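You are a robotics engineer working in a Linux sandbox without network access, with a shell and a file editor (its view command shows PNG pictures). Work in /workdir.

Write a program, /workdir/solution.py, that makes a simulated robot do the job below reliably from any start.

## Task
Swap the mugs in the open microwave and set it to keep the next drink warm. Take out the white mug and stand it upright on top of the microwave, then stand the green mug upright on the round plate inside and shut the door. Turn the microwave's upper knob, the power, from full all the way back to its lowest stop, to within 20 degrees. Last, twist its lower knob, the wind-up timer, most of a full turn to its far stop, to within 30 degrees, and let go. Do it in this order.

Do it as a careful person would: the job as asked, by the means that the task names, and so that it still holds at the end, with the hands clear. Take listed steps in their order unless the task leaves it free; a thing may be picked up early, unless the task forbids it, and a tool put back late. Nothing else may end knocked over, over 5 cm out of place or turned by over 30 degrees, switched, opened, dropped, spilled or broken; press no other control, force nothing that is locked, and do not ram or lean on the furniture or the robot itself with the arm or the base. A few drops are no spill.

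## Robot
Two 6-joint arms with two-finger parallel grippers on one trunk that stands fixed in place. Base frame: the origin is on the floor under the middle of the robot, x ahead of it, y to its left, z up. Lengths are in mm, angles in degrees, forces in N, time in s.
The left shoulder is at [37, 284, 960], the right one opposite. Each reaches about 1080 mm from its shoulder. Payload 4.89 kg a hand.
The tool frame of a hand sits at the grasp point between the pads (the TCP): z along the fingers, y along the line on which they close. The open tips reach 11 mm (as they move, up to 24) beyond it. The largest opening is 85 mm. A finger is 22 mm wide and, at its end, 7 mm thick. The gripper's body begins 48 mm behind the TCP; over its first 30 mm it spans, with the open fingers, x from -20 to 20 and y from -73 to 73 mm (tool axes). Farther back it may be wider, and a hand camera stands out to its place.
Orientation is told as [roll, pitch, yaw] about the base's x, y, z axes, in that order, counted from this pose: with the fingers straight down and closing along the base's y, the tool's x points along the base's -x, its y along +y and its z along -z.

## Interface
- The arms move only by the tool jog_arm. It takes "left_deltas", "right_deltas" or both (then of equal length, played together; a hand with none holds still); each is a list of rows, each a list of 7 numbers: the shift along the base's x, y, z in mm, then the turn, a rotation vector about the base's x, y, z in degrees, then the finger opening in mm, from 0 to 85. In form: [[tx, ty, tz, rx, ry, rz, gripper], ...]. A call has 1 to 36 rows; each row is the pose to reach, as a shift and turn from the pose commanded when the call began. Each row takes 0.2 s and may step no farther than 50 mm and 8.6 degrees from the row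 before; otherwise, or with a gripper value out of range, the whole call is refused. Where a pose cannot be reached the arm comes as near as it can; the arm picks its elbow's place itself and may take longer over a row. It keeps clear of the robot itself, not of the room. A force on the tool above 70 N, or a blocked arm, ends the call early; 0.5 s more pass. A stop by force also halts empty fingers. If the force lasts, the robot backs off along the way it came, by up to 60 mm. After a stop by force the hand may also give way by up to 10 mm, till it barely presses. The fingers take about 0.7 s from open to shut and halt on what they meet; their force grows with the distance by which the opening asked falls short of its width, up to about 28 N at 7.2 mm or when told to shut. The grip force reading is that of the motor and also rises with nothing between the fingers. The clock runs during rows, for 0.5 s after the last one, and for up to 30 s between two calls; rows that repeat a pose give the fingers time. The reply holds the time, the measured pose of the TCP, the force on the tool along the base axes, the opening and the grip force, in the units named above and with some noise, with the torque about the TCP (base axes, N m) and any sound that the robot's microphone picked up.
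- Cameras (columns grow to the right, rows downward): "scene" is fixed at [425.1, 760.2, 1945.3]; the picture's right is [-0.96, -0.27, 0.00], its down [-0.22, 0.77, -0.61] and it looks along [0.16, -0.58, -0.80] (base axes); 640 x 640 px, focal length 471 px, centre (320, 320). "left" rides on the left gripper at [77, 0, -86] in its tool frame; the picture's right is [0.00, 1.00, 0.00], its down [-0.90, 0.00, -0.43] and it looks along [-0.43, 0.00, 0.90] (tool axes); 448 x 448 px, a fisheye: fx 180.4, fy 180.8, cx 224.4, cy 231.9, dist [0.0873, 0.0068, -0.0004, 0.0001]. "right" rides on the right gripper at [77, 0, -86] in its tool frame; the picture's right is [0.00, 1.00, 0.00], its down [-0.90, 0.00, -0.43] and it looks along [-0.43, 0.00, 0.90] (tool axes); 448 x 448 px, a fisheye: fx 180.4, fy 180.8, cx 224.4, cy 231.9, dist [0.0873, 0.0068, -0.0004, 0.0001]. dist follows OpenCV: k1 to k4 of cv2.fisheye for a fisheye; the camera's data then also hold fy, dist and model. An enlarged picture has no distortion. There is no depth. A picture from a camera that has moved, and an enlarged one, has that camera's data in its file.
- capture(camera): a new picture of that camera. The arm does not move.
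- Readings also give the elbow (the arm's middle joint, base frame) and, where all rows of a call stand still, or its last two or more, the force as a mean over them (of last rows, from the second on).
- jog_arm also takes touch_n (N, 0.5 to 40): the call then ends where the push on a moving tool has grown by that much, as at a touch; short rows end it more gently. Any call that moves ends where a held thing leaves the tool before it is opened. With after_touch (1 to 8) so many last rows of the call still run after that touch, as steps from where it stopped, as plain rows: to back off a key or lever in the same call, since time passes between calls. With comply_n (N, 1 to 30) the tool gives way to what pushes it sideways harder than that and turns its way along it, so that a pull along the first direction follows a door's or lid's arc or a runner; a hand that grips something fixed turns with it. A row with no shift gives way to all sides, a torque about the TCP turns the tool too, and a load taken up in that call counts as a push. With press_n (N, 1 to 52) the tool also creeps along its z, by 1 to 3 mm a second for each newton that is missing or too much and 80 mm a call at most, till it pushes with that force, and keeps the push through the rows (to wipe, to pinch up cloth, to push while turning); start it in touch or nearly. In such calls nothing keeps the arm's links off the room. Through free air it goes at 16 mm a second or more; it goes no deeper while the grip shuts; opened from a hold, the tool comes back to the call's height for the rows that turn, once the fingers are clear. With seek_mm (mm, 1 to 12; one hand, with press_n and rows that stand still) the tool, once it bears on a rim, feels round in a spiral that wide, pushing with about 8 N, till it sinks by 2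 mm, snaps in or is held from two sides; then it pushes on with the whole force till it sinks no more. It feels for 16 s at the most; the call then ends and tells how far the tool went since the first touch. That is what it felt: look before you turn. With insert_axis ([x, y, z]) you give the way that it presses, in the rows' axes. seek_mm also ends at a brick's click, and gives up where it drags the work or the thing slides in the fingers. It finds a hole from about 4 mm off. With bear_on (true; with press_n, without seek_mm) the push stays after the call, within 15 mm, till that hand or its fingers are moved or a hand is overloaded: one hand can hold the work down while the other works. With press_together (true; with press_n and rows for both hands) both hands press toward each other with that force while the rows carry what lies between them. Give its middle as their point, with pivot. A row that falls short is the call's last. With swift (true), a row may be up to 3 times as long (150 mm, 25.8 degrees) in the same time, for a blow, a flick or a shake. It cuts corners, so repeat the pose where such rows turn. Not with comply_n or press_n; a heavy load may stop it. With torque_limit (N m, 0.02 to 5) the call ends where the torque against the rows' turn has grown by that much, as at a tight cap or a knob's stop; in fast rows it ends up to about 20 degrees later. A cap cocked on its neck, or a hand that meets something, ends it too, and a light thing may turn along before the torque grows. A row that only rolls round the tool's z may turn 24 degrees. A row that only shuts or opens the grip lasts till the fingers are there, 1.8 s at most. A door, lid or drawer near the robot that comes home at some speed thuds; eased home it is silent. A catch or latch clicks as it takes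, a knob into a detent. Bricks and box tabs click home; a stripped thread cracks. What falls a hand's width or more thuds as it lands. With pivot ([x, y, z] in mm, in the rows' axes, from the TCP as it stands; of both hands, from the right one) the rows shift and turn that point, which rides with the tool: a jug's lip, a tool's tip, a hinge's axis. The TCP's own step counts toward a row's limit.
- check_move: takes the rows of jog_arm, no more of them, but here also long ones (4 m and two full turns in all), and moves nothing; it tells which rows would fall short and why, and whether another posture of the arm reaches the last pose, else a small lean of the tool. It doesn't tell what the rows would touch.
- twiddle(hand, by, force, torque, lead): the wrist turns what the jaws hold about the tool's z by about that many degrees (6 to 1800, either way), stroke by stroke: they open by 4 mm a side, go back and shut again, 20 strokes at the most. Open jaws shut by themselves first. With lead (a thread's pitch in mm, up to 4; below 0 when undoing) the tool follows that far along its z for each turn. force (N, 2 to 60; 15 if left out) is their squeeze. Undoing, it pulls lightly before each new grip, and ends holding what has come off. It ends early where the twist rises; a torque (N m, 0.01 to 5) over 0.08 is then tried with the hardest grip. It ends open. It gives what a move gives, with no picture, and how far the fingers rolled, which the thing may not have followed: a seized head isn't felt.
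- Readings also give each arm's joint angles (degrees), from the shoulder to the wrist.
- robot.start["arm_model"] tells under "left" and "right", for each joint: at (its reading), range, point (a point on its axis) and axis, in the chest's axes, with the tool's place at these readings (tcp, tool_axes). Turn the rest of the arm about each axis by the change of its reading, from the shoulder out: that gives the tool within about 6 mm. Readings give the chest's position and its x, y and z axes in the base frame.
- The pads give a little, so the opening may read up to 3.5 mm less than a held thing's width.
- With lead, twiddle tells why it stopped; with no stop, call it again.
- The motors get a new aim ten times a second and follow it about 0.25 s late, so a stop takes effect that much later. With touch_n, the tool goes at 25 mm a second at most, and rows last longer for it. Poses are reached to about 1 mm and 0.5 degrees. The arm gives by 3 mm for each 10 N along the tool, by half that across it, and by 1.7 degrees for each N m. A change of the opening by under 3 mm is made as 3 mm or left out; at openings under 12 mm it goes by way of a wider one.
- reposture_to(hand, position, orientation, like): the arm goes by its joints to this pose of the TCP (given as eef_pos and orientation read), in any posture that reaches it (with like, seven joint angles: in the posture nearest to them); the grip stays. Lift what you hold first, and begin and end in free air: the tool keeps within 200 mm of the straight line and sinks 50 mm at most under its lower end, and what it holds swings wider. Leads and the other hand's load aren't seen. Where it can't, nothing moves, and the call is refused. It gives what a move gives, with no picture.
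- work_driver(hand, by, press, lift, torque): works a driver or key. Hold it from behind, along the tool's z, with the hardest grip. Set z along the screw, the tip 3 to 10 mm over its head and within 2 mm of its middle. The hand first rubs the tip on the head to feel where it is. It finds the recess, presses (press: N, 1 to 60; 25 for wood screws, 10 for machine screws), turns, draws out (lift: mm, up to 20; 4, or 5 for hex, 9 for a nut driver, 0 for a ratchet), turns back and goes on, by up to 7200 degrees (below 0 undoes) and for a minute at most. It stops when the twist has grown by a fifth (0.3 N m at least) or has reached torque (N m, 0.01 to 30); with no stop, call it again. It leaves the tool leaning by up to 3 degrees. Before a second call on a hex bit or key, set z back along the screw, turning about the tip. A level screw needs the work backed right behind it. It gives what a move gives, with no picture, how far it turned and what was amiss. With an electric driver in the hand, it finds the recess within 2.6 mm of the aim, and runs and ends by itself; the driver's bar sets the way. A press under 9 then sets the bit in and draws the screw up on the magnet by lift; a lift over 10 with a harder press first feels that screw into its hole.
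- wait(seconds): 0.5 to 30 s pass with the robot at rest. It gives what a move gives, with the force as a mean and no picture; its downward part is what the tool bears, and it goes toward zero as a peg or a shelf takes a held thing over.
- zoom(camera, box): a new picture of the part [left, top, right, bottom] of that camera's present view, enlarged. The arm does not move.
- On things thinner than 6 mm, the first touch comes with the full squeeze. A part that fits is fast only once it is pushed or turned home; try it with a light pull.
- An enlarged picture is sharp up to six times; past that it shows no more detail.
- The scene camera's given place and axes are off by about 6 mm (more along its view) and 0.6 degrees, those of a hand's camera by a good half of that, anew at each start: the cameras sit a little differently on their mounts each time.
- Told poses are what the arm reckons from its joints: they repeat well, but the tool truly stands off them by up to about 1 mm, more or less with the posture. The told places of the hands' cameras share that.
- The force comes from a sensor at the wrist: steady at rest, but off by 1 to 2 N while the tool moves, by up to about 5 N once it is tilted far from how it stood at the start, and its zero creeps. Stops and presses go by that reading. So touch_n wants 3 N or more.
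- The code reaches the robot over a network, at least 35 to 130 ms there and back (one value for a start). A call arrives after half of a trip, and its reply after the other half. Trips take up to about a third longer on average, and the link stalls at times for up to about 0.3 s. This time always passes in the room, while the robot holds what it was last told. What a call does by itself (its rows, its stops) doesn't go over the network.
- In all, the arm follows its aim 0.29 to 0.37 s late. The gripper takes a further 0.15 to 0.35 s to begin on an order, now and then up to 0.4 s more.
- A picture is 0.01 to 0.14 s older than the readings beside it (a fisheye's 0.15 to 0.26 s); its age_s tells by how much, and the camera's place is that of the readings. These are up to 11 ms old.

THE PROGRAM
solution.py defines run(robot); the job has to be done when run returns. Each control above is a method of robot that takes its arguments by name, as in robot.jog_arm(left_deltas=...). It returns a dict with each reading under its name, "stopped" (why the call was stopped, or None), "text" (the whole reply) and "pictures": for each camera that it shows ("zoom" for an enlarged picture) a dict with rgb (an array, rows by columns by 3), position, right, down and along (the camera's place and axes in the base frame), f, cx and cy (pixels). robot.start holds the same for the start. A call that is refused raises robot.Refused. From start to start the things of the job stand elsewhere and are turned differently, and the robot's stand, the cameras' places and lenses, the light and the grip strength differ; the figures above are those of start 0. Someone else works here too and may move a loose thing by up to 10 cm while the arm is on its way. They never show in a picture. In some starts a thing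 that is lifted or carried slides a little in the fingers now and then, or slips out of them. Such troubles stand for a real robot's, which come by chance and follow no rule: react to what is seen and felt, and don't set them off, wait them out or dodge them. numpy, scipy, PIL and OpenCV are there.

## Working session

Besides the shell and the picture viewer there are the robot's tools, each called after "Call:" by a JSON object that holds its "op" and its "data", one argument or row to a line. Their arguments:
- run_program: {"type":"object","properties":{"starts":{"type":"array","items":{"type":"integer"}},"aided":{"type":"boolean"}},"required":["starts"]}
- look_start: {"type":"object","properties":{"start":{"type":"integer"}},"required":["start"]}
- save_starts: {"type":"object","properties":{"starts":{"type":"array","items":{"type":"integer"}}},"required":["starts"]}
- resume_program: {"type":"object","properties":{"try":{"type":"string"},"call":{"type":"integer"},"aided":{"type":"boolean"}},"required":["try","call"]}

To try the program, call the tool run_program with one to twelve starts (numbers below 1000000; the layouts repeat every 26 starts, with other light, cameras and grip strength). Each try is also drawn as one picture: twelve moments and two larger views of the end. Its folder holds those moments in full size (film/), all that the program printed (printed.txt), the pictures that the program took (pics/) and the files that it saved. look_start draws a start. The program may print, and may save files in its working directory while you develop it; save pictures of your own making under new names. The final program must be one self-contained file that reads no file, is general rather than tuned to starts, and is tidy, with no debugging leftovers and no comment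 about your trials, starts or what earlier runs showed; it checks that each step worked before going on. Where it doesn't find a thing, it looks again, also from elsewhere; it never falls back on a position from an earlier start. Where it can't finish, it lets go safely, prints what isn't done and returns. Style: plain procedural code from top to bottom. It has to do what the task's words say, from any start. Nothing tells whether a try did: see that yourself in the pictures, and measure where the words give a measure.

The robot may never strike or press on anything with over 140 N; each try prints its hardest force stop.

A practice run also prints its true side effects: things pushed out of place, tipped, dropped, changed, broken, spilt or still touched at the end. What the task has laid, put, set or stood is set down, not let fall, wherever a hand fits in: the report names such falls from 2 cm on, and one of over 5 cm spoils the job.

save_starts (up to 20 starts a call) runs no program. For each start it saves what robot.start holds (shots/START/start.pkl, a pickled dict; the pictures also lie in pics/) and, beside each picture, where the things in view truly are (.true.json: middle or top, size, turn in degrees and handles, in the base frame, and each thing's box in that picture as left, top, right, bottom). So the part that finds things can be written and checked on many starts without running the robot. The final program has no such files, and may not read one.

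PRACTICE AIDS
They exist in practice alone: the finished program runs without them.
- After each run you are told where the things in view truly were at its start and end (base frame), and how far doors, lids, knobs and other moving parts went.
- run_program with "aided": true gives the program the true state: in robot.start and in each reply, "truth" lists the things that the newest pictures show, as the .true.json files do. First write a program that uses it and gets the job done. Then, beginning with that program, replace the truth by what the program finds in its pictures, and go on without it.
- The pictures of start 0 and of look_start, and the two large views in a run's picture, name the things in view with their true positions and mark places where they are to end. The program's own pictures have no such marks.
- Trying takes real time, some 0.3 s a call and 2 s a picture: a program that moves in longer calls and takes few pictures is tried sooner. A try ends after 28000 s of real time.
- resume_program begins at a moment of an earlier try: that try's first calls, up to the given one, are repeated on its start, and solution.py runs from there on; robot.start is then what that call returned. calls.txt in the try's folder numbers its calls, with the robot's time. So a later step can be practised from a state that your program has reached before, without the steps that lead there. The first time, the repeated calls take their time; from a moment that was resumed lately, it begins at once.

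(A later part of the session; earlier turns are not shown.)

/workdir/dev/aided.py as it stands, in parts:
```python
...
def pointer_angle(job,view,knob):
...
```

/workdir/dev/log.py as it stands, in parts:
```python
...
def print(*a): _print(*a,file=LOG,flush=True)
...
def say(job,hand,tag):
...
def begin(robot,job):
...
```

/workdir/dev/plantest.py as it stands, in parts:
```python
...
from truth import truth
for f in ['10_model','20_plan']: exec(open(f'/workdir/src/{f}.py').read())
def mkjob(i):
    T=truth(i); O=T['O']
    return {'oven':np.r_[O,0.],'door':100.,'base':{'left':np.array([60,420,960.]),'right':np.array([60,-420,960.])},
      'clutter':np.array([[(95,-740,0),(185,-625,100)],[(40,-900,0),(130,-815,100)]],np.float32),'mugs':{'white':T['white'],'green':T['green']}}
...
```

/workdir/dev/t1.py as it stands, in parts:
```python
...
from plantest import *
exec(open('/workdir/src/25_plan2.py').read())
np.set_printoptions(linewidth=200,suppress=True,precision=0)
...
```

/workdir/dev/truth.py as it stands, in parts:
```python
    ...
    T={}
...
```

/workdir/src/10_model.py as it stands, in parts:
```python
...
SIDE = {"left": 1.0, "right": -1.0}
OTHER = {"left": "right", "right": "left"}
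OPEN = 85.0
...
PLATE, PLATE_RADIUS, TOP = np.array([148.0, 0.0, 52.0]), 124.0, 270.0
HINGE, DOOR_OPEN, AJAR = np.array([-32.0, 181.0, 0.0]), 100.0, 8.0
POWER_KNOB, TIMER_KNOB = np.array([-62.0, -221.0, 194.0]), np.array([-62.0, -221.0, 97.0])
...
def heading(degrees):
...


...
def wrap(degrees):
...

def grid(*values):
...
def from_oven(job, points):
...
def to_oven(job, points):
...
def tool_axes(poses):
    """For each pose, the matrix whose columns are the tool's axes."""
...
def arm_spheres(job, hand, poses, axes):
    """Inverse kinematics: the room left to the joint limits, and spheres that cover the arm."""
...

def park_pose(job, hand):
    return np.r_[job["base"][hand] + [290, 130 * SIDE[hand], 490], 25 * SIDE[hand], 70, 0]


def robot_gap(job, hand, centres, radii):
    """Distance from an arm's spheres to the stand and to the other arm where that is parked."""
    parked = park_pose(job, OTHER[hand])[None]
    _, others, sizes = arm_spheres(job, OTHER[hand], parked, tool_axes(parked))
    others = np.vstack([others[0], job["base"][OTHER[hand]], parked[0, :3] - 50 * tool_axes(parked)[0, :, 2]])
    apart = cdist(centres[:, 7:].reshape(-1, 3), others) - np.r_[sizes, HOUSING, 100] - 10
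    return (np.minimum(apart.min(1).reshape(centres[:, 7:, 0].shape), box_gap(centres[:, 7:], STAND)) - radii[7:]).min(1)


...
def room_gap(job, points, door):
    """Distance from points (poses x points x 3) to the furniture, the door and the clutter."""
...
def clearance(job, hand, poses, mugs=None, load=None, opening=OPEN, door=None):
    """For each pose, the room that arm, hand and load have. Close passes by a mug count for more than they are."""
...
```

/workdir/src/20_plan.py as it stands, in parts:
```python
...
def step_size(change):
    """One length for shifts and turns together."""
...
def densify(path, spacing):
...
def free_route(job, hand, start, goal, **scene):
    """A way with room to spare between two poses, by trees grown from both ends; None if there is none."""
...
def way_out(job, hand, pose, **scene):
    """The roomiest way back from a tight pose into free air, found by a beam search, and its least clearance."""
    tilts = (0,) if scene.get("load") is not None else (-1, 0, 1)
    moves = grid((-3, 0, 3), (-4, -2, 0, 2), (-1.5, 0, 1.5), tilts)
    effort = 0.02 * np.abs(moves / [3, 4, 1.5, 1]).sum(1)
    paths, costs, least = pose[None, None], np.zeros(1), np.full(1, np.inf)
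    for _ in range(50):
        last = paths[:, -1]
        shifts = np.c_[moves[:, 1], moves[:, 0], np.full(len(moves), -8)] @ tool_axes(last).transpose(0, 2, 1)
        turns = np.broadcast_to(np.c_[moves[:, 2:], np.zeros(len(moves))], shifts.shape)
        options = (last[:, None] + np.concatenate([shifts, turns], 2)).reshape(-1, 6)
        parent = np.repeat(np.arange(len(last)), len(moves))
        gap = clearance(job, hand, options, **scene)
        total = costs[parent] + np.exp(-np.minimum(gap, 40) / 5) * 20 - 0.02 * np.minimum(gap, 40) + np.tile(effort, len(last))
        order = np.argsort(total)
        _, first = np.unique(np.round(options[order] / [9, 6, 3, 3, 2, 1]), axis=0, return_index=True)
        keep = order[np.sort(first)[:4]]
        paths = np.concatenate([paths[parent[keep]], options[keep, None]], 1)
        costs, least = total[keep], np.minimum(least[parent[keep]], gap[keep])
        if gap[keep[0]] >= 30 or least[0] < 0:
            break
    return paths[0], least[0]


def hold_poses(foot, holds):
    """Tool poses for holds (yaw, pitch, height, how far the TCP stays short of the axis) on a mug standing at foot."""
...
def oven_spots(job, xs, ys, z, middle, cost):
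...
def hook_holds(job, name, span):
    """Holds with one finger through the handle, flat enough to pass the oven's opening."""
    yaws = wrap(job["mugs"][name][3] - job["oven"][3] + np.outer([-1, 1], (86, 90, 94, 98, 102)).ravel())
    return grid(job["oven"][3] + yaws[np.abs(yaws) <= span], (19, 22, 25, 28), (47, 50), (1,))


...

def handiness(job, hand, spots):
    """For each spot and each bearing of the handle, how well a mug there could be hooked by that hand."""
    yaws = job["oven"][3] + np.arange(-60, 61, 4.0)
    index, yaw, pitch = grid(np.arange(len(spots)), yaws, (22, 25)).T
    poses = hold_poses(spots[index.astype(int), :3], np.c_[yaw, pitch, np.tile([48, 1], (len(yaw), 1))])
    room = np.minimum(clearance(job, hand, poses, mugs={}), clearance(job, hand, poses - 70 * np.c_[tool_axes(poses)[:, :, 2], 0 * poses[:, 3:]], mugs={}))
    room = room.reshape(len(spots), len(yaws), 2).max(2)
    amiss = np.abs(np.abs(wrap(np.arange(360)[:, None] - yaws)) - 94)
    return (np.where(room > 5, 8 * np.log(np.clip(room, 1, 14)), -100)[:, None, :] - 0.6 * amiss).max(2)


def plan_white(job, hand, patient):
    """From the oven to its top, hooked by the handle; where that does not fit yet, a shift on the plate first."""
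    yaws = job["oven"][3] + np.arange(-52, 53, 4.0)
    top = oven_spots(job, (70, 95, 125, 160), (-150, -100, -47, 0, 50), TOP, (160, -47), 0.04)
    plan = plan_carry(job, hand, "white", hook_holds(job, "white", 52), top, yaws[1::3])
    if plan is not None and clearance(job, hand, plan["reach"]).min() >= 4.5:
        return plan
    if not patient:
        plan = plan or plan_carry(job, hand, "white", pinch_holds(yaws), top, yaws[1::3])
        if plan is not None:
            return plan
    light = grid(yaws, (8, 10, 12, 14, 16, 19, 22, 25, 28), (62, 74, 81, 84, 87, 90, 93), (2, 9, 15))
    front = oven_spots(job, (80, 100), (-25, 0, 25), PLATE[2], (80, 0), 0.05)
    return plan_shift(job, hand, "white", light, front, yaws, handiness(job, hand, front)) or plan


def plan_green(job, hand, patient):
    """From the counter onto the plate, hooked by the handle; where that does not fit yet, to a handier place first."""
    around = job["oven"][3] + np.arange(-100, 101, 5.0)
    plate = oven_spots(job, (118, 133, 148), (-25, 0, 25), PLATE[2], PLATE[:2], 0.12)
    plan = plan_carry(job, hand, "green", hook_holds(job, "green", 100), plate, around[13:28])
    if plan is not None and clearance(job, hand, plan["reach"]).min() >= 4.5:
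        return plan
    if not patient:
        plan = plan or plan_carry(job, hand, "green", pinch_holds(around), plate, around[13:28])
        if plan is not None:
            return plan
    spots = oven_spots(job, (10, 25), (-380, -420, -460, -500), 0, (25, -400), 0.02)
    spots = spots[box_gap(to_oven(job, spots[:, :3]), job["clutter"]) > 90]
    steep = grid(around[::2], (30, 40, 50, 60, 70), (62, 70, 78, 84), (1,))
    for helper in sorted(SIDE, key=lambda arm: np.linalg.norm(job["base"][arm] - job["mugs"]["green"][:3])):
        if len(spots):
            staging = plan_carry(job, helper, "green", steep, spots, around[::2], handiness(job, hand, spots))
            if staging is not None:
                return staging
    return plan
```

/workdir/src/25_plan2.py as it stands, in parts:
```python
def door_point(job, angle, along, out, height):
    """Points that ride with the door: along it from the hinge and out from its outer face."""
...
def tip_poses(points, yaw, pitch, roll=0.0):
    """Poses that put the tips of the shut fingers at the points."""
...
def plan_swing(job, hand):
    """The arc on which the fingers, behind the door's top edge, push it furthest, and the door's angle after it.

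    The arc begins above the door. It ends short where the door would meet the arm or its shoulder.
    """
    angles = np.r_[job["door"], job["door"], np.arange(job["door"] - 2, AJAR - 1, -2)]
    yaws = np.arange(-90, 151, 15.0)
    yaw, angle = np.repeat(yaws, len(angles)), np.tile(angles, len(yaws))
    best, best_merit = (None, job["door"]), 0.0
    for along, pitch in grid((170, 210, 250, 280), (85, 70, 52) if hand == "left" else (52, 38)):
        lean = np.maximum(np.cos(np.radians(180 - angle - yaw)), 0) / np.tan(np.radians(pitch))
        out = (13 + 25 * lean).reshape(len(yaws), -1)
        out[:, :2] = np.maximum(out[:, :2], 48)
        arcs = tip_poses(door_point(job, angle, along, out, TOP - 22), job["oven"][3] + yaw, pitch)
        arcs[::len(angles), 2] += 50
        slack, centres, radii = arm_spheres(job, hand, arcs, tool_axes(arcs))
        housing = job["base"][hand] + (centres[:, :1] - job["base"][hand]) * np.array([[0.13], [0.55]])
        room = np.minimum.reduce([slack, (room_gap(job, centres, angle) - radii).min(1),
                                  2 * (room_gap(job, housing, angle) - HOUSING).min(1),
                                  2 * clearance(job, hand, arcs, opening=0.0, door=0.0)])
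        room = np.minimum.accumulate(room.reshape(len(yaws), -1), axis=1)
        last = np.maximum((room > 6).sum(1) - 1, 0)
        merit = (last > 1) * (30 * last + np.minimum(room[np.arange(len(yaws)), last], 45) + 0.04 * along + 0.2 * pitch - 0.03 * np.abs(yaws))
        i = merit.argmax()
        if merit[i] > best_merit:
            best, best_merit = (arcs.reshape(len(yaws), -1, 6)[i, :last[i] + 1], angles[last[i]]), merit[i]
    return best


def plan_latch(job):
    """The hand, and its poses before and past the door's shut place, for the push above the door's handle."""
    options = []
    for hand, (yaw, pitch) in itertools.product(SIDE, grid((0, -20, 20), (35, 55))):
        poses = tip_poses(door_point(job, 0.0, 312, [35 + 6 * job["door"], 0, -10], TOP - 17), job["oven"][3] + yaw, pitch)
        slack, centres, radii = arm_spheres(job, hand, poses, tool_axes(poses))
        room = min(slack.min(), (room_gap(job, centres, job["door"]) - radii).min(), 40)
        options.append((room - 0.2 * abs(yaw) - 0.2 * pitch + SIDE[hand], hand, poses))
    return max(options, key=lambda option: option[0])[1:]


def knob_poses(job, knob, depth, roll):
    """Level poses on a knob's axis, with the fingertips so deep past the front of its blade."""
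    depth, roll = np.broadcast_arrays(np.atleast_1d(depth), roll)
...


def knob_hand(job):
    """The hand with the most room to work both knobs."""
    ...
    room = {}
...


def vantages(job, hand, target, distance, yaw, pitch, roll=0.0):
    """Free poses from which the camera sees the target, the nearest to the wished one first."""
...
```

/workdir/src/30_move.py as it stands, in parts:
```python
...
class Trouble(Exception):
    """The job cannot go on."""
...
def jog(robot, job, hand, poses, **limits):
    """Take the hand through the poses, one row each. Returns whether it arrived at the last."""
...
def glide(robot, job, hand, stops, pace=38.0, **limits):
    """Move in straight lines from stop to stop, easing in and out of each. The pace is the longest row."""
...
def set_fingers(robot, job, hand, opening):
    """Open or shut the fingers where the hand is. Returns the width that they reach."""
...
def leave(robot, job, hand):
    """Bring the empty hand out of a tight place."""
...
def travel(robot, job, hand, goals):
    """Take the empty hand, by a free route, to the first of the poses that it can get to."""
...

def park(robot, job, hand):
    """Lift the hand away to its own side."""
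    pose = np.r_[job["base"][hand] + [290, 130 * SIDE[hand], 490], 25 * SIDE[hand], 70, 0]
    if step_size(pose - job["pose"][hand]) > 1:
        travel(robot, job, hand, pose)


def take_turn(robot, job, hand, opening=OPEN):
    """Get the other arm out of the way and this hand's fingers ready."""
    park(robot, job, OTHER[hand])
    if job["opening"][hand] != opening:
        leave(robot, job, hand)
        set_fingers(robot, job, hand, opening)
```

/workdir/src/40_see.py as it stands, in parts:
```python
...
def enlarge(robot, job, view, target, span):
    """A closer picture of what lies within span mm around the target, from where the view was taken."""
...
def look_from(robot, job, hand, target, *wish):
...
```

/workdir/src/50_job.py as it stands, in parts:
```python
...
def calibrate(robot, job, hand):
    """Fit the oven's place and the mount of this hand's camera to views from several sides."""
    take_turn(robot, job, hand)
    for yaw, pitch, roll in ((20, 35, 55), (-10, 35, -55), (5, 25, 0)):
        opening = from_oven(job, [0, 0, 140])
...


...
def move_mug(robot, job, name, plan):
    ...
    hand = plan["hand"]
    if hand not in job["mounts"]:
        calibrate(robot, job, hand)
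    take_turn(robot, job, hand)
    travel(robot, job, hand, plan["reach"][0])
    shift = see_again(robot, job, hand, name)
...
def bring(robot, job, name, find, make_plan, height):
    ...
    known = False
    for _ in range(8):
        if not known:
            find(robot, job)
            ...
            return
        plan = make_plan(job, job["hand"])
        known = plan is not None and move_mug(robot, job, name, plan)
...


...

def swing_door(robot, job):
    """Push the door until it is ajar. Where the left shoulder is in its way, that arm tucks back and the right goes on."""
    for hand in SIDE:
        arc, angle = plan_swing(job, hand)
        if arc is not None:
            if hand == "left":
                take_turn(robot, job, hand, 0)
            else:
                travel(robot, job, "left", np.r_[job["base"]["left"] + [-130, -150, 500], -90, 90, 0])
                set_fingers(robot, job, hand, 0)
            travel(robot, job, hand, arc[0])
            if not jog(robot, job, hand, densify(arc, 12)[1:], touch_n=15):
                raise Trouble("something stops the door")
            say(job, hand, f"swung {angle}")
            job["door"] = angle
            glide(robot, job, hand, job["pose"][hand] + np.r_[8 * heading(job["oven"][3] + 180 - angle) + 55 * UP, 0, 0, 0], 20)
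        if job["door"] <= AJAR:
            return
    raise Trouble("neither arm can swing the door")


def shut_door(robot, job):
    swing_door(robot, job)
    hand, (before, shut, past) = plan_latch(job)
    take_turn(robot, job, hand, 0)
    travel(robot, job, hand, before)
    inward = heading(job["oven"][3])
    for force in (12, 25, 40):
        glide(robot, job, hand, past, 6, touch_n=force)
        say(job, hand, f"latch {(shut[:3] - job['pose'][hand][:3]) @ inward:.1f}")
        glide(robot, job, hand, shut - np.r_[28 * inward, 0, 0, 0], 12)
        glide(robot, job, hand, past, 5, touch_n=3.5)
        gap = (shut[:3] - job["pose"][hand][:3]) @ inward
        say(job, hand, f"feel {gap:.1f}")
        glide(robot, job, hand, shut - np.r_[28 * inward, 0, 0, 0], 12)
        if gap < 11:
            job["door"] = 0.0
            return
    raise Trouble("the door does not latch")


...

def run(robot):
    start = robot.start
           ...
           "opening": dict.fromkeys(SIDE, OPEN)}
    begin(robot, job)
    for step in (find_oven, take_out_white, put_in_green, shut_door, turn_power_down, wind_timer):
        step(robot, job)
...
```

```bash
cd /workdir && python - <<'EOF'
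p='src/20_plan.py'; s=open(p).read()
s=s.replace("(19, 22, 25, 28), (47, 50), (1,))","(19, 22, 24, 26, 28), (42, 44, 46, 48), (1,))")
s=s.replace("(86, 90, 94, 98, 102)","(82, 86, 90, 94, 98, 102, 106)")
i=s.index('def handiness'); j=s.index('def plan_white')
s=s[:i]+'''def handiness(job, hand, spots):
    """For each spot and each bearing of the handle, how well a mug there could be hooked by that hand."""
    yaws = job["oven"][3] + np.arange(-60, 61, 4.0)
    poses = hold_poses(np.repeat(spots[:, :3], len(yaws), axis=0), np.tile(grid(yaws, [25], [44], [1]), (len(spots), 1)))
    before = poses - np.c_[60 * tool_axes(poses)[:, :, 2], np.zeros((len(poses), 3))]
    room = np.minimum(*[clearance(job, hand, each, mugs={}) for each in (poses, before)]).reshape(len(spots), 1, -1)
    amiss = np.abs(np.abs(wrap(np.arange(360)[:, None] - yaws)) - 92)
    return (np.where(room > 5, 8 * np.log(np.clip(room, 1, 20)), -100) - 0.6 * amiss).max(2)


'''+s[j:]
s=s.replace("oven_spots(job, (80, 100), (-25, 0, 25), PLATE[2], (80, 0), 0.05)","oven_spots(job, (76, 96), (-30, 0, 30), PLATE[2], (76, 0), 0.03)")
s=s.replace("oven_spots(job, (10, 25), (-380, -420, -460, -500), 0, (25, -400), 0.02)","oven_spots(job, (15, 30), (-390, -430, -470, -510), 0, (30, -400), 0.02)")
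open(p,'w').write(s)
EOF
export OMP_NUM_THREADS=1 OPENBLAS_NUM_THREADS=1
(python dev/plantest.py 0 1 2 3 4 5 6 7 8 9 10 11 12 > dev/o1.txt 2>&1 &
python dev/plantest.py 13 14 15 16 17 18 19 20 21 22 23 24 25 > dev/o2.txt 2>&1; wait); cat dev/o1.txt dev/o2.txt | tr -s ' ' | sed 's/ n[0-9]*\/[0-9]* / /g; s/hold//g; s/\[[ 0-9.-]*\.\] \[/[/'
```

```text
0 white [119. -4.] 36 OK l [16 25 62 2] h20 c10/7/7 ->[76 0 52]56 | l [16 28 62 2] h40 c9/7/7 ->[76 0 52]80 | l [16 28 62 9] h64 c11/7/7 ->[76 0 52]104 | l [14 19 48 1] h90 c11/11/8 ->[ 70 -47 270]102 7.3s
0 green [ 143. -549.] 45 OK r [-100 70 62 1] h145 c7/22/8 ->[ 15 -430 0]75 | l [-19 26 44 1] h94 c5/18/8 ->[133 0 52]109 2.1s
1 white [174. 50.] 5 OK l [36 14 81 2] h-31 c7/6/6 ->[76 0 52]-27 | l [36 28 62 9] h-63 c11/7/7 ->[76 0 52]-59 | l [23 22 48 1] h-82 c5/11/8 ->[ 70 -47 270]-58 5.2s
1 green [ 205. -405.] -98 OK r [60 60 62 1] h-158 c8/22/8 ->[ 30 -390 0]-88 | l [10 26 44 1] h-98 c5/22/8 ->[133 0 52]-88 2.4s
2 white [190. -52.] 180 OK l [ 8 14 90 15] h172 c11/7/7 ->[76 0 52]-176 | l [36 22 81 9] h148 c11/7/7 ->[76 0 52]160 | l [36 19 90 9] h124 c10/6/6 ->[76 0 52]136 | l [38 26 44 1] h98 c6/12/8 ->[ 95 -47 270]98 4.9s
2 green [ 222. -434.] -136 OK r [10 60 62 1] h-146 c10/22/8 ->[ 15 -390 0]-96 | l [ 2 26 44 1] h-98 c5/16/8 ->[133 0 52]-83 2.5s
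3 white [120. -24.] -89 OK l [ 9 26 44 1] h-98 c5/12/8 ->[ 95 -47 270]-98 1.4s
3 green [ 266. -474.] 135 OK r [80 40 62 1] h55 c5/21/8 ->[ 30 -390 0]95 | l [ 1 26 44 1] h94 c5/14/8 ->[133 0 52]109 2.9s
4 white [110. 20.] -172 OK l [36 16 90 2] h152 c11/7/7 ->[76 0 52]164 | l [36 22 84 9] h128 c6/7/7 ->[76 0 52]140 | l [32 12 93 2] h108 c11/7/7 ->[76 0 52]120 | l [22 22 46 1] h98 c11/11/8 ->[ 70 -47 270]122 8.6s
4 green [ 18. -399.] -95 OK l [ 3 26 44 1] h-98 c5/18/8 ->[133 0 52]-83 2.4s
5 white [160. -55.] -147 OK r [-24 14 90 9] h-123 c11/7/7 ->[76 0 52]-111 | r [-13 19 46 1] h-98 c11/11/8 ->[ 70 -47 270]-110 2.2s
5 green [ 215. -355.] -55 OK r [90 70 62 1] h-145 c8/22/8 ->[ 15 -390 0]-55 | r [39 26 44 1] h-94 c6/22/8 ->[133 0 52]-84 1.9s
6 white [70. 6.] 18 OK l [ 4 28 62 2] h14 c9/7/7 ->[76 0 52]54 | l [ 4 28 62 2] h50 c9/7/7 ->[76 0 52]90 | l [ 8 19 48 1] h82 c11/11/8 ->[ 70 -47 270]94 5.0s
6 green [ 100. -489.] 14 OK r [-30 50 62 1] h44 c9/22/8 ->[ 30 -390 0]84 | l [-14 26 44 1] h98 c5/21/8 ->[133 0 52]103 2.9s
7 white [131. 35.] -17 OK l [40 19 74 2] h-57 c8/7/7 ->[76 0 52]-53 | l [29 24 46 1] h-82 c5/11/8 ->[ 95 -47 270]-82 3.1s
7 green [ 255. -537.] 167 OK r [20 50 70 1] h147 c11/22/8 ->[ 30 -430 0]107 | l [ 9 26 44 1] h98 c6/22/8 ->[133 0 52]108 2.3s
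8 white [ 95. -36.] -81 OK l [ 9 22 48 1] h-90 c5/11/8 ->[ 70 -47 270]-78 12.6s
8 green [ 356. -482.] -74 OK r [-20 70 62 1] h-54 c7/22/8 ->[ 15 -390 0]-94 | l [ 4 26 44 1] h-98 c5/16/8 ->[133 0 52]-83 2.7s
9 white [140. -34.] -43 OK l [20 22 62 9] h-63 c11/7/7 ->[76 0 52]-51 | l [31 24 46 1] h-82 c5/11/8 ->[ 95 -47 270]-82 2.5s
9 green [ 103. -386.] 114 OK r [60 40 62 1] h54 c5/21/8 ->[ 15 -390 0]84 | l [-14 26 44 1] h98 c5/22/8 ->[133 0 52]113 2.0s
10 white [ 88. -10.] 34 OK l [ 8 28 62 2] h26 c9/7/7 ->[76 0 52]66 | l [ 8 28 62 2] h58 c9/7/7 ->[76 0 52]98 | l [12 19 48 1] h86 c11/11/8 ->[ 70 -47 270]98 6.7s
10 green [ 110. -442.] 37 OK r [-20 70 62 1] h57 c7/22/8 ->[ 15 -390 0]87 | l [-7 26 44 1] h94 c6/15/8 ->[133 0 52]104 2.8s
11 white [190. -30.] 32 OK r [-20 19 74 15] h52 c4/4/4 ->[76 0 52]72 | r [-18 19 48 1] h90 c11/11/8 ->[ 70 -47 270]66 2.5s
11 green [ 338. -532.] -81 OK r [-40 70 62 1] h-41 c7/15/8 ->[ 30 -390 0]-81 | r [17 26 44 1] h-98 c5/22/8 ->[133 0 52]-108 2.0s
12 white [180. 37.] -156 OK r [-8 16 87 15] h-148 c7/7/3 ->[76 0 52]-112 | r [-14 19 46 1] h-98 c11/11/8 ->[ 70 -47 270]-110 3.6s
12 green [ 179. -346.] -5 OK r [50 60 62 1] h-55 c10/17/8 ->[ 15 -390 0]-55 | r [39 26 44 1] h-94 c6/22/8 ->[133 0 52]-104 2.0s
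13 white [171. -32.] 171 OK l [20 14 90 15] h151 c11/7/7 ->[76 0 52]163 | l [36 19 87 9] h127 c10/7/7 ->[76 0 52]139 | l [32 12 93 2] h107 c11/7/7 ->[76 0 52]119 | l [21 22 46 1] h98 c11/11/8 ->[ 70 -47 270]122 11.3s
13 green [ 309. -484.] 75 OK r [20 50 62 1] h55 c9/22/8 ->[ 15 -390 0]75 | l [-19 26 44 1] h94 c5/17/8 ->[133 0 52]109 2.4s
14 white [151. 99.] -93 OK l [40 14 90 15] h-133 c11/7/7 ->[76 0 52]-101 | l [12 14 90 2] h-113 c11/7/7 ->[76 0 52]-81 | l [17 19 46 1] h-98 c11/11/8 ->[ 70 -47 270]-86 4.0s
14 green [ 190. -321.] -139 OK r [80 70 62 1] h141 c7/8/8 ->[ 30 -390 0]101 | l [ 3 26 44 1] h98 c5/15/8 ->[133 0 52]113 2.4s
15 white [190. -56.] 103 OK l [ 0 14 93 2] h103 c7/3/3 ->[76 0 52]115 | l [17 19 46 1] h98 c11/11/8 ->[ 70 -47 270]110 2.9s
15 green [ 110. -389.] 5 OK r [-30 70 62 1] h35 c8/17/8 ->[ 15 -390 0]75 | l [-19 26 44 1] h94 c5/17/8 ->[133 0 52]109 2.2s
16 white [195. -15.] -89 OK l [12 12 93 9] h-101 c5/7/7 ->[76 0 52]-77 | l [17 19 48 1] h-94 c11/11/8 ->[ 70 -47 270]-82 3.3s
16 green [ 339. -499.] 167 OK r [20 60 62 1] h147 c10/22/8 ->[ 15 -430 0]97 | l [-1 26 44 1] h98 c5/16/8 ->[133 0 52]113 2.3s
17 white [134. -60.] 87 OK l [ 4 28 62 15] h83 c10/7/7 ->[76 0 52]107 | l [13 19 48 1] h94 c11/11/8 ->[ 70 -47 270]106 8.4s
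17 green [ 251. -450.] -18 OK r [40 70 62 1] h-58 c7/22/8 ->[ 30 -390 0]-88 | l [10 26 44 1] h-98 c5/22/8 ->[133 0 52]-83 2.4s
18 white [148. 23.] -138 OK l [20 16 87 15] h-158 c11/7/7 ->[76 0 52]-126 | l [12 19 90 2] h-138 c11/7/6 ->[ 76 -30 52]-106 | l [ 8 12 90 2] h-114 c10/7/7 ->[76 0 52]-82 | l [16 19 46 1] h-98 c11/11/8 ->[ 70 -47 270]-86 5.4s
18 green [ 199. -519.] -152 OK r [-100 70 62 1] h-52 c7/22/8 ->[ 15 -390 0]-92 | l [ 6 26 44 1] h-98 c6/16/8 ->[133 0 52]-83 2.9s
19 white [74. 43.] -78 OK l [24 19 48 1] h-102 c11/11/8 ->[ 70 -47 270]-78 2.2s
19 green [ 199. -473.] -35 OK r [20 70 62 1] h-55 c7/22/8 ->[ 30 -390 0]-85 | l [ 9 26 44 1] h-94 c6/22/8 ->[133 0 52]-79 2.6s
20 white [145. 49.] -23 OK l [36 19 74 2] h-59 c9/6/6 ->[76 0 52]-47 | l [35 26 44 1] h-82 c5/12/8 ->[ 95 -47 270]-82 3.6s
20 green [ 113. -406.] -100 OK r [70 70 62 1] h-170 c7/22/8 ->[ 15 -390 0]-100 | l [-2 26 44 1] h-98 c5/14/8 ->[133 0 52]-83 3.0s
21 white [128. 15.] 116 OK l [18 26 44 1] h98 c5/12/8 ->[ 95 -47 270]98 2.2s
21 green [ 35. -488.] 122 OK r [80 40 62 1] h42 c5/21/8 ->[ 30 -390 0]92 | l [-2 26 44 1] h94 c5/14/8 ->[133 0 52]109 2.2s
22 white [150. 76.] -11 OK l [44 14 81 2] h-55 c7/7/7 ->[76 0 52]-47 | l [35 26 44 1] h-82 c5/12/8 ->[ 95 -47 270]-82 2.8s
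22 green [ 202. -368.] -47 OK r [10 40 62 1] h-57 c5/17/8 ->[ 30 -430 0]-77 | l [17 26 44 1] h-94 c5/17/8 ->[133 0 52]-79 2.1s
23 white [ 95. -48.] -4 OK l [ 8 22 62 2] h-12 c11/7/7 ->[76 0 52]0 | l [40 28 62 2] h-40 c9/7/7 ->[76 0 52]-24 | l [36 25 62 9] h-60 c11/7/7 ->[76 0 52]-48 | l [34 24 46 1] h-82 c5/11/8 ->[ 95 -47 270]-82 6.3s
23 green [ 67. -408.] 179 OK r [40 70 70 1] h139 c11/22/8 ->[ 30 -390 0]99 | l [ 1 26 44 1] h98 c5/14/8 ->[133 0 52]113 2.4s
24 white [200. 2.] -88 OK l [16 10 93 2] h-104 c11/7/7 ->[76 0 52]-88 | l [10 19 46 1] h-98 c11/11/8 ->[ 70 -47 270]-86 2.3s
24 green [ 157. -382.] 33 OK r [-10 70 62 1] h43 c7/17/8 ->[ 30 -390 0]83 | l [-11 26 44 1] h94 c5/22/8 ->[133 0 52]99 2.1s
25 white [138. 64.] -131 OK l [28 16 90 2] h-159 c11/7/7 ->[76 0 52]-119 | l [ 8 19 87 9] h-127 c10/7/7 ->[76 0 52]-87 | l [11 19 46 1] h-98 c11/11/8 ->[ 70 -47 270]-86 3.8s
25 green [ 27. -421.] -130 OK l [-36 26 44 1] h-94 c6/10/8 ->[133 0 52]-84 1.7s
```

```bash
cd /workdir && python - <<'EOF'
p='src/10_model.py'; s=open(p).read()
i=s.index('def park_pose'); j=s.index('def robot_gap')
s=s[:i]+s[j:]
s=s.replace('''parked = park_pose(job, OTHER[hand])[None]''','''parked = job["parking"][OTHER[hand]][None]''')
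open(p,'w').write(s)

p='src/20_plan.py'; s=open(p).read()
s=s.replace('''    paths, costs, least = pose[None, None], np.zeros(1), np.full(1, np.inf)
''','''    paths, costs, least = pose[None, None], np.zeros(1), np.full(1, np.inf)
    hopeless = min(clearance(job, hand, pose[None], **scene)[0] - 3, 0)
''').replace("or least[0] < 0:","or least[0] < hopeless:")
open(p,'w').write(s)

p='src/25_plan2.py'; s=open(p).read()
s=s.replace('''(85, 70, 52) if hand == "left" else (52, 38))''','''(85, 70, 52, 38))''')
i=s.index('def plan_latch'); j=s.index('def knob_poses')
s=s[:i]+'''def arm_room(job, hand, poses):
    """The least room that the arm, without its hand, has in these poses."""
    slack, centres, radii = arm_spheres(job, hand, poses, tool_axes(poses))
    return min(3 * slack.min(), (room_gap(job, centres, job["door"]) - radii).min(), robot_gap(job, hand, centres, radii).min())


def plan_latch(job):
    """The hand, and its poses before, at and past the door's shut place, for the push above the door's handle."""
    options = []
    for hand, (yaw, pitch) in itertools.product(SIDE, grid((0, -20, 20), (35, 55))):
        out = 11 * np.sin(np.radians(pitch)) + np.array([30 + 6 * job["door"], 0, -8])
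        poses = tip_poses(door_point(job, 0.0, 312, out, TOP - 17), job["oven"][3] + yaw, pitch)
        options.append((min(arm_room(job, hand, poses), 40) - 0.2 * abs(yaw) - 0.2 * pitch + (hand == job["hand"]), hand, poses))
    return max(options, key=lambda option: option[0])[1:]


'''+s[j:]
i=s.index('def knob_hand'); j=s.index('def vantages')
s=s[:i]+'''def knob_hand(job, knob):
    """The hand with the most room to work the knob."""
    poses = knob_poses(job, knob, -8, np.linspace(-150, 150, 11))
    return max(SIDE, key=lambda hand: min(arm_room(job, hand, poses), 20) + (hand == "right"))


'''+s[j:]
open(p,'w').write(s)

p='src/30_move.py'; s=open(p).read()
i=s.index('def park(')
s=s[:i]+'''def park(robot, job, hand):
    if step_size(job["parking"][hand] - job["pose"][hand]) > 1:
        travel(robot, job, hand, job["parking"][hand])


def take_turn(robot, job, hand, opening=OPEN):
    """Get the other arm out of the way, and this hand's fingers ready where they can meet nothing."""
    park(robot, job, OTHER[hand])
    if job["opening"][hand] != opening:
        if clearance(job, hand, job["pose"][hand][None], opening=0.0)[0] < 30:
            park(robot, job, hand)
        set_fingers(robot, job, hand, opening)
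'''
open(p,'w').write(s)

p='src/50_job.py'; s=open(p).read()
i=s.index('def swing_door'); j=s.index('def run(')
s=s[:i]+'''def swing_door(robot, job):
    """Push the door until it is ajar. Where the left shoulder is in its way, that arm tucks back and the right goes on."""
    for hand in (job["hand"], OTHER[job["hand"]]):
        arc, angle = plan_swing(job, hand)
        if arc is not None:
            take_turn(robot, job, hand, 0)
            travel(robot, job, hand, arc[0])
            if not jog(robot, job, hand, densify(arc, 12)[1:], touch_n=15):
                raise Trouble("something stops the door")
            say(job, hand, f"swung {angle}")
            job["door"] = angle
            leave(robot, job, hand)
        if job["door"] <= AJAR:
            return
        job["parking"]["left"] = np.r_[job["base"]["left"] + [-130, -150, 500], -90, 90, 0]
    raise Trouble("neither arm can swing the door")


def shut_door(robot, job):
    """Press the door home, harder each time, and feel with a light touch whether it stays there."""
    swing_door(robot, job)
    hand, (before, shut, past) = plan_latch(job)
    take_turn(robot, job, hand, 0)
    travel(robot, job, hand, before)
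    inward = heading(job["oven"][3])
    for force in (15, 28, 40, 40):
        for limit in (force, 4):
            glide(robot, job, hand, past, 6, touch_n=limit)
            gap = (shut[:3] - job["pose"][hand][:3]) @ inward
            say(job, hand, f"latch {limit} {gap:.1f}")
            glide(robot, job, hand, shut - np.r_[24 * inward, 0, 0, 0], 12)
        if gap < 5:
            job["door"] = 0.0
            return
    raise Trouble("the door does not latch")


def read_knob(robot, job, hand, knob):
    """The angle of a knob's pointer, clockwise from straight up."""
    target = from_oven(job, knob)
    for yaw in (0, 20, -20):
        angle = pointer_angle(job, enlarge(robot, job, look_from(robot, job, hand, target, 200, yaw, 14), target, 50), knob)
        if angle is not None:
            return angle
    raise Trouble("a knob's pointer cannot be seen")


def stroke(robot, job, hand, knob, angle, stop):
    """Grip the knob's blade and turn it toward the stop as far as the wrist goes. Returns its angle then, and whether it stopped."""
    way = np.sign(stop - angle)
    roll = way * ((way * angle + 150) % 180 - 150)
    glide(robot, job, hand, knob_poses(job, knob, -8, [job["pose"][hand][5], roll]))
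    glide(robot, job, hand, knob_poses(job, knob, 14, roll), 5, touch_n=4)
    say(job, hand, f"knob touch {to_oven(job, job['pose'][hand][:3]) - knob}")
    glide(robot, job, hand, job["pose"][hand] - np.r_[2 * heading(job["oven"][3]), 0, 0, 0], 5)
    stopped = not 5 < set_fingers(robot, job, hand, 0) < 13
    if not stopped:
        rest = abs(stop - angle)
        turns = np.r_[np.arange(7, rest - 25, 7), np.arange(max(rest - 25, 2), rest + 12, 2.5)]
        poses = job["pose"][hand] + way * np.outer(turns[turns <= 150 - way * roll], np.eye(6)[5])
        stopped = not jog(robot, job, hand, poses, torque_limit=0.25)
        angle += job["pose"][hand][5] - roll
    say(job, hand, f"stroke {angle}")
    set_fingers(robot, job, hand, 26)
    glide(robot, job, hand, knob_poses(job, knob, -8, job["pose"][hand][5]), 10)
    return angle, stopped or way * (angle - stop) > 0


def turn_knob(robot, job, knob, stop):
    """Turn a knob, stroke by stroke, until it meets its stop and is seen to point there."""
    hand = knob_hand(job, knob)
    if hand not in job["mounts"]:
        calibrate(robot, job, hand)
    take_turn(robot, job, hand)
    for _ in range(5):
        angle = read_knob(robot, job, hand, knob)
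        print("pointer", angle)
        if abs(angle - stop) < 8:
            return
        set_fingers(robot, job, hand, 26)
        travel(robot, job, hand, knob_poses(job, knob, -14, 0.0))
        for _ in range(3):
            angle, done = stroke(robot, job, hand, knob, angle, stop)
            if done:
                break
        glide(robot, job, hand, knob_poses(job, knob, [-8, -14], 0.0))
        set_fingers(robot, job, hand, OPEN)
    raise Trouble("the knob does not reach its stop")


def turn_power_down(robot, job):
    turn_knob(robot, job, POWER_KNOB, 0.0)


def wind_timer(robot, job):
    turn_knob(robot, job, TIMER_KNOB, 300.0)


'''+s[j:]
s=s.replace('''    begin(robot, job)
''','''    job["parking"] = {hand: np.r_[job["base"][hand] + [290, 130 * SIDE[hand], 490], 25 * SIDE[hand], 70, 0] for hand in SIDE}
    begin(robot, job)
''')
s=s.replace('''    for _ in range(8):
        if not known:''','''    for attempt in range(10):
        if not known:''').replace('''make_plan(job, job["hand"])''','''make_plan(job, job["hand"], attempt < 5)''')
s=s.replace('''    if hand not in job["mounts"]:
        calibrate(robot, job, hand)
    take_turn(robot, job, hand)
    for _ in range(5):''','''    take_turn(robot, job, hand)
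    for _ in range(5):''')
open(p,'w').write(s)
p='dev/plantest.py'; s=open(p).read()
s=s.replace("    return {'oven'","    return {'hand':'left' if O[1]>50 else 'right','parking':{h:np.r_[350,550*SIDE[h],1450,25*SIDE[h],70,0] for h in SIDE},'oven'").replace("['10_model','20_plan']","['10_model','20_plan','25_plan2']")
open(p,'w').write(s)
EOF
cat > dev/doortest.py <<'EOF'
exec(open('/workdir/dev/plantest.py').read().split("if __name__")[0])
np.set_printoptions(precision=0,suppress=True,linewidth=200)
seen=set()
for i in range(26):
    job=mkjob(i)
    if tuple(job['oven']) in seen: continue
    seen.add(tuple(job['oven'])); job['mugs']={'white':np.r_[from_oven(job,[70,-47,270]),100]}
    t=time.time(); print(i,job['oven'][:2],end=' ')
    for hand in (job['hand'],OTHER[job['hand']]):
        arc,angle=plan_swing(job,hand)
        if arc is not None:
            r=free_route(job,hand,job['parking'][hand],arc[0],opening=0.); job['door']=angle; w,c=way_out(job,hand,arc[-1],opening=0.)
            print(hand,arc[0][3:5],angle,r is not None,len(w),round(c),round(clearance(job,hand,w[-1:],opening=0.)[0]),end=' | ')
        if job['door']<=AJAR: break
        job["parking"]["left"] = np.r_[job["base"]["left"] + [-130, -150, 500], -90, 90, 0]
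    hand,poses=plan_latch(job); print('latch',hand,poses[0][3:5],round(arm_room(job,hand,poses)),end=' '); job['door']=0.
    for knob in (POWER_KNOB,TIMER_KNOB):
        h=knob_hand(job,knob); P=knob_poses(job,knob,-8,np.linspace(-150,150,11))
        print(h,[round(arm_room(job,g,P)) for g in SIDE],round(clearance(job,h,knob_poses(job,knob,-14,0.),opening=26.)[0]),len(vantages(job,h,from_oven(job,knob),200,0,14)),end=' ')
    print(f'{time.time()-t:.1f}s')
EOF
OMP_NUM_THREADS=1 python dev/doortest.py
```

```text
0 [686. 247.] left [ 0. 85.] 8.0 True 7 4 32 | latch left [ 0. 35.] 79 right [21, 59] 17 177 right [-133, -83] -29 136 1.0s
1 [686. 447.] left [ 0. 85.] 8.0 True 7 4 32 | latch left [ 0. 35.] 79 right [-71, -23] -9 91 right [-291, -23] -9 67 0.9s
4 [536. 297.] left [105.  70.] 8.0 True 7 3 33 | latch left [ 0. 35.] 79 left [-60, -74] -20 125 right [-265, -103] -35 38 0.9s
5 [ 586. -253.] right [ 0. 85.] 8.0 True 7 4 32 | latch right [ 0. 35.] 79 right [-199, -48] -13 54 left [-199, -494] -68 0 0.9s
7 [736. 497.] left [ 0. 85.] 8.0 True 7 4 32 | latch left [ 0. 35.] 79 right [-61, -12] -5 100 right [-268, -12] -5 79 1.0s
10 [486. 347.] left [90. 38.] 84.0 True 9 -4 35 | right [75. 38.] 8.0 True 8 2 34 | latch left [ 0. 35.] 79 left [-86, -164] -29 88 right [-339, -164] -57 30 1.7s
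11 [ 635. -103.] right [ 0. 85.] 8.0 True 7 4 32 | latch right [ 0. 35.] 79 right [-112, -89] -29 284 left [-112, -400] -39 11 0.9s
22 [736. 397.] left [ 0. 85.] 8.0 True 7 4 32 | latch left [ 0. 35.] 79 right [-32, 48] 14 122 right [-213, 48] 14 97 0.9s
25 [586. 347.] left [15. 85.] 8.0 True 7 2 31 | latch left [ 0. 35.] 79 right [-71, -53] -20 64 right [-289, -53] -20 47 0.9s
```

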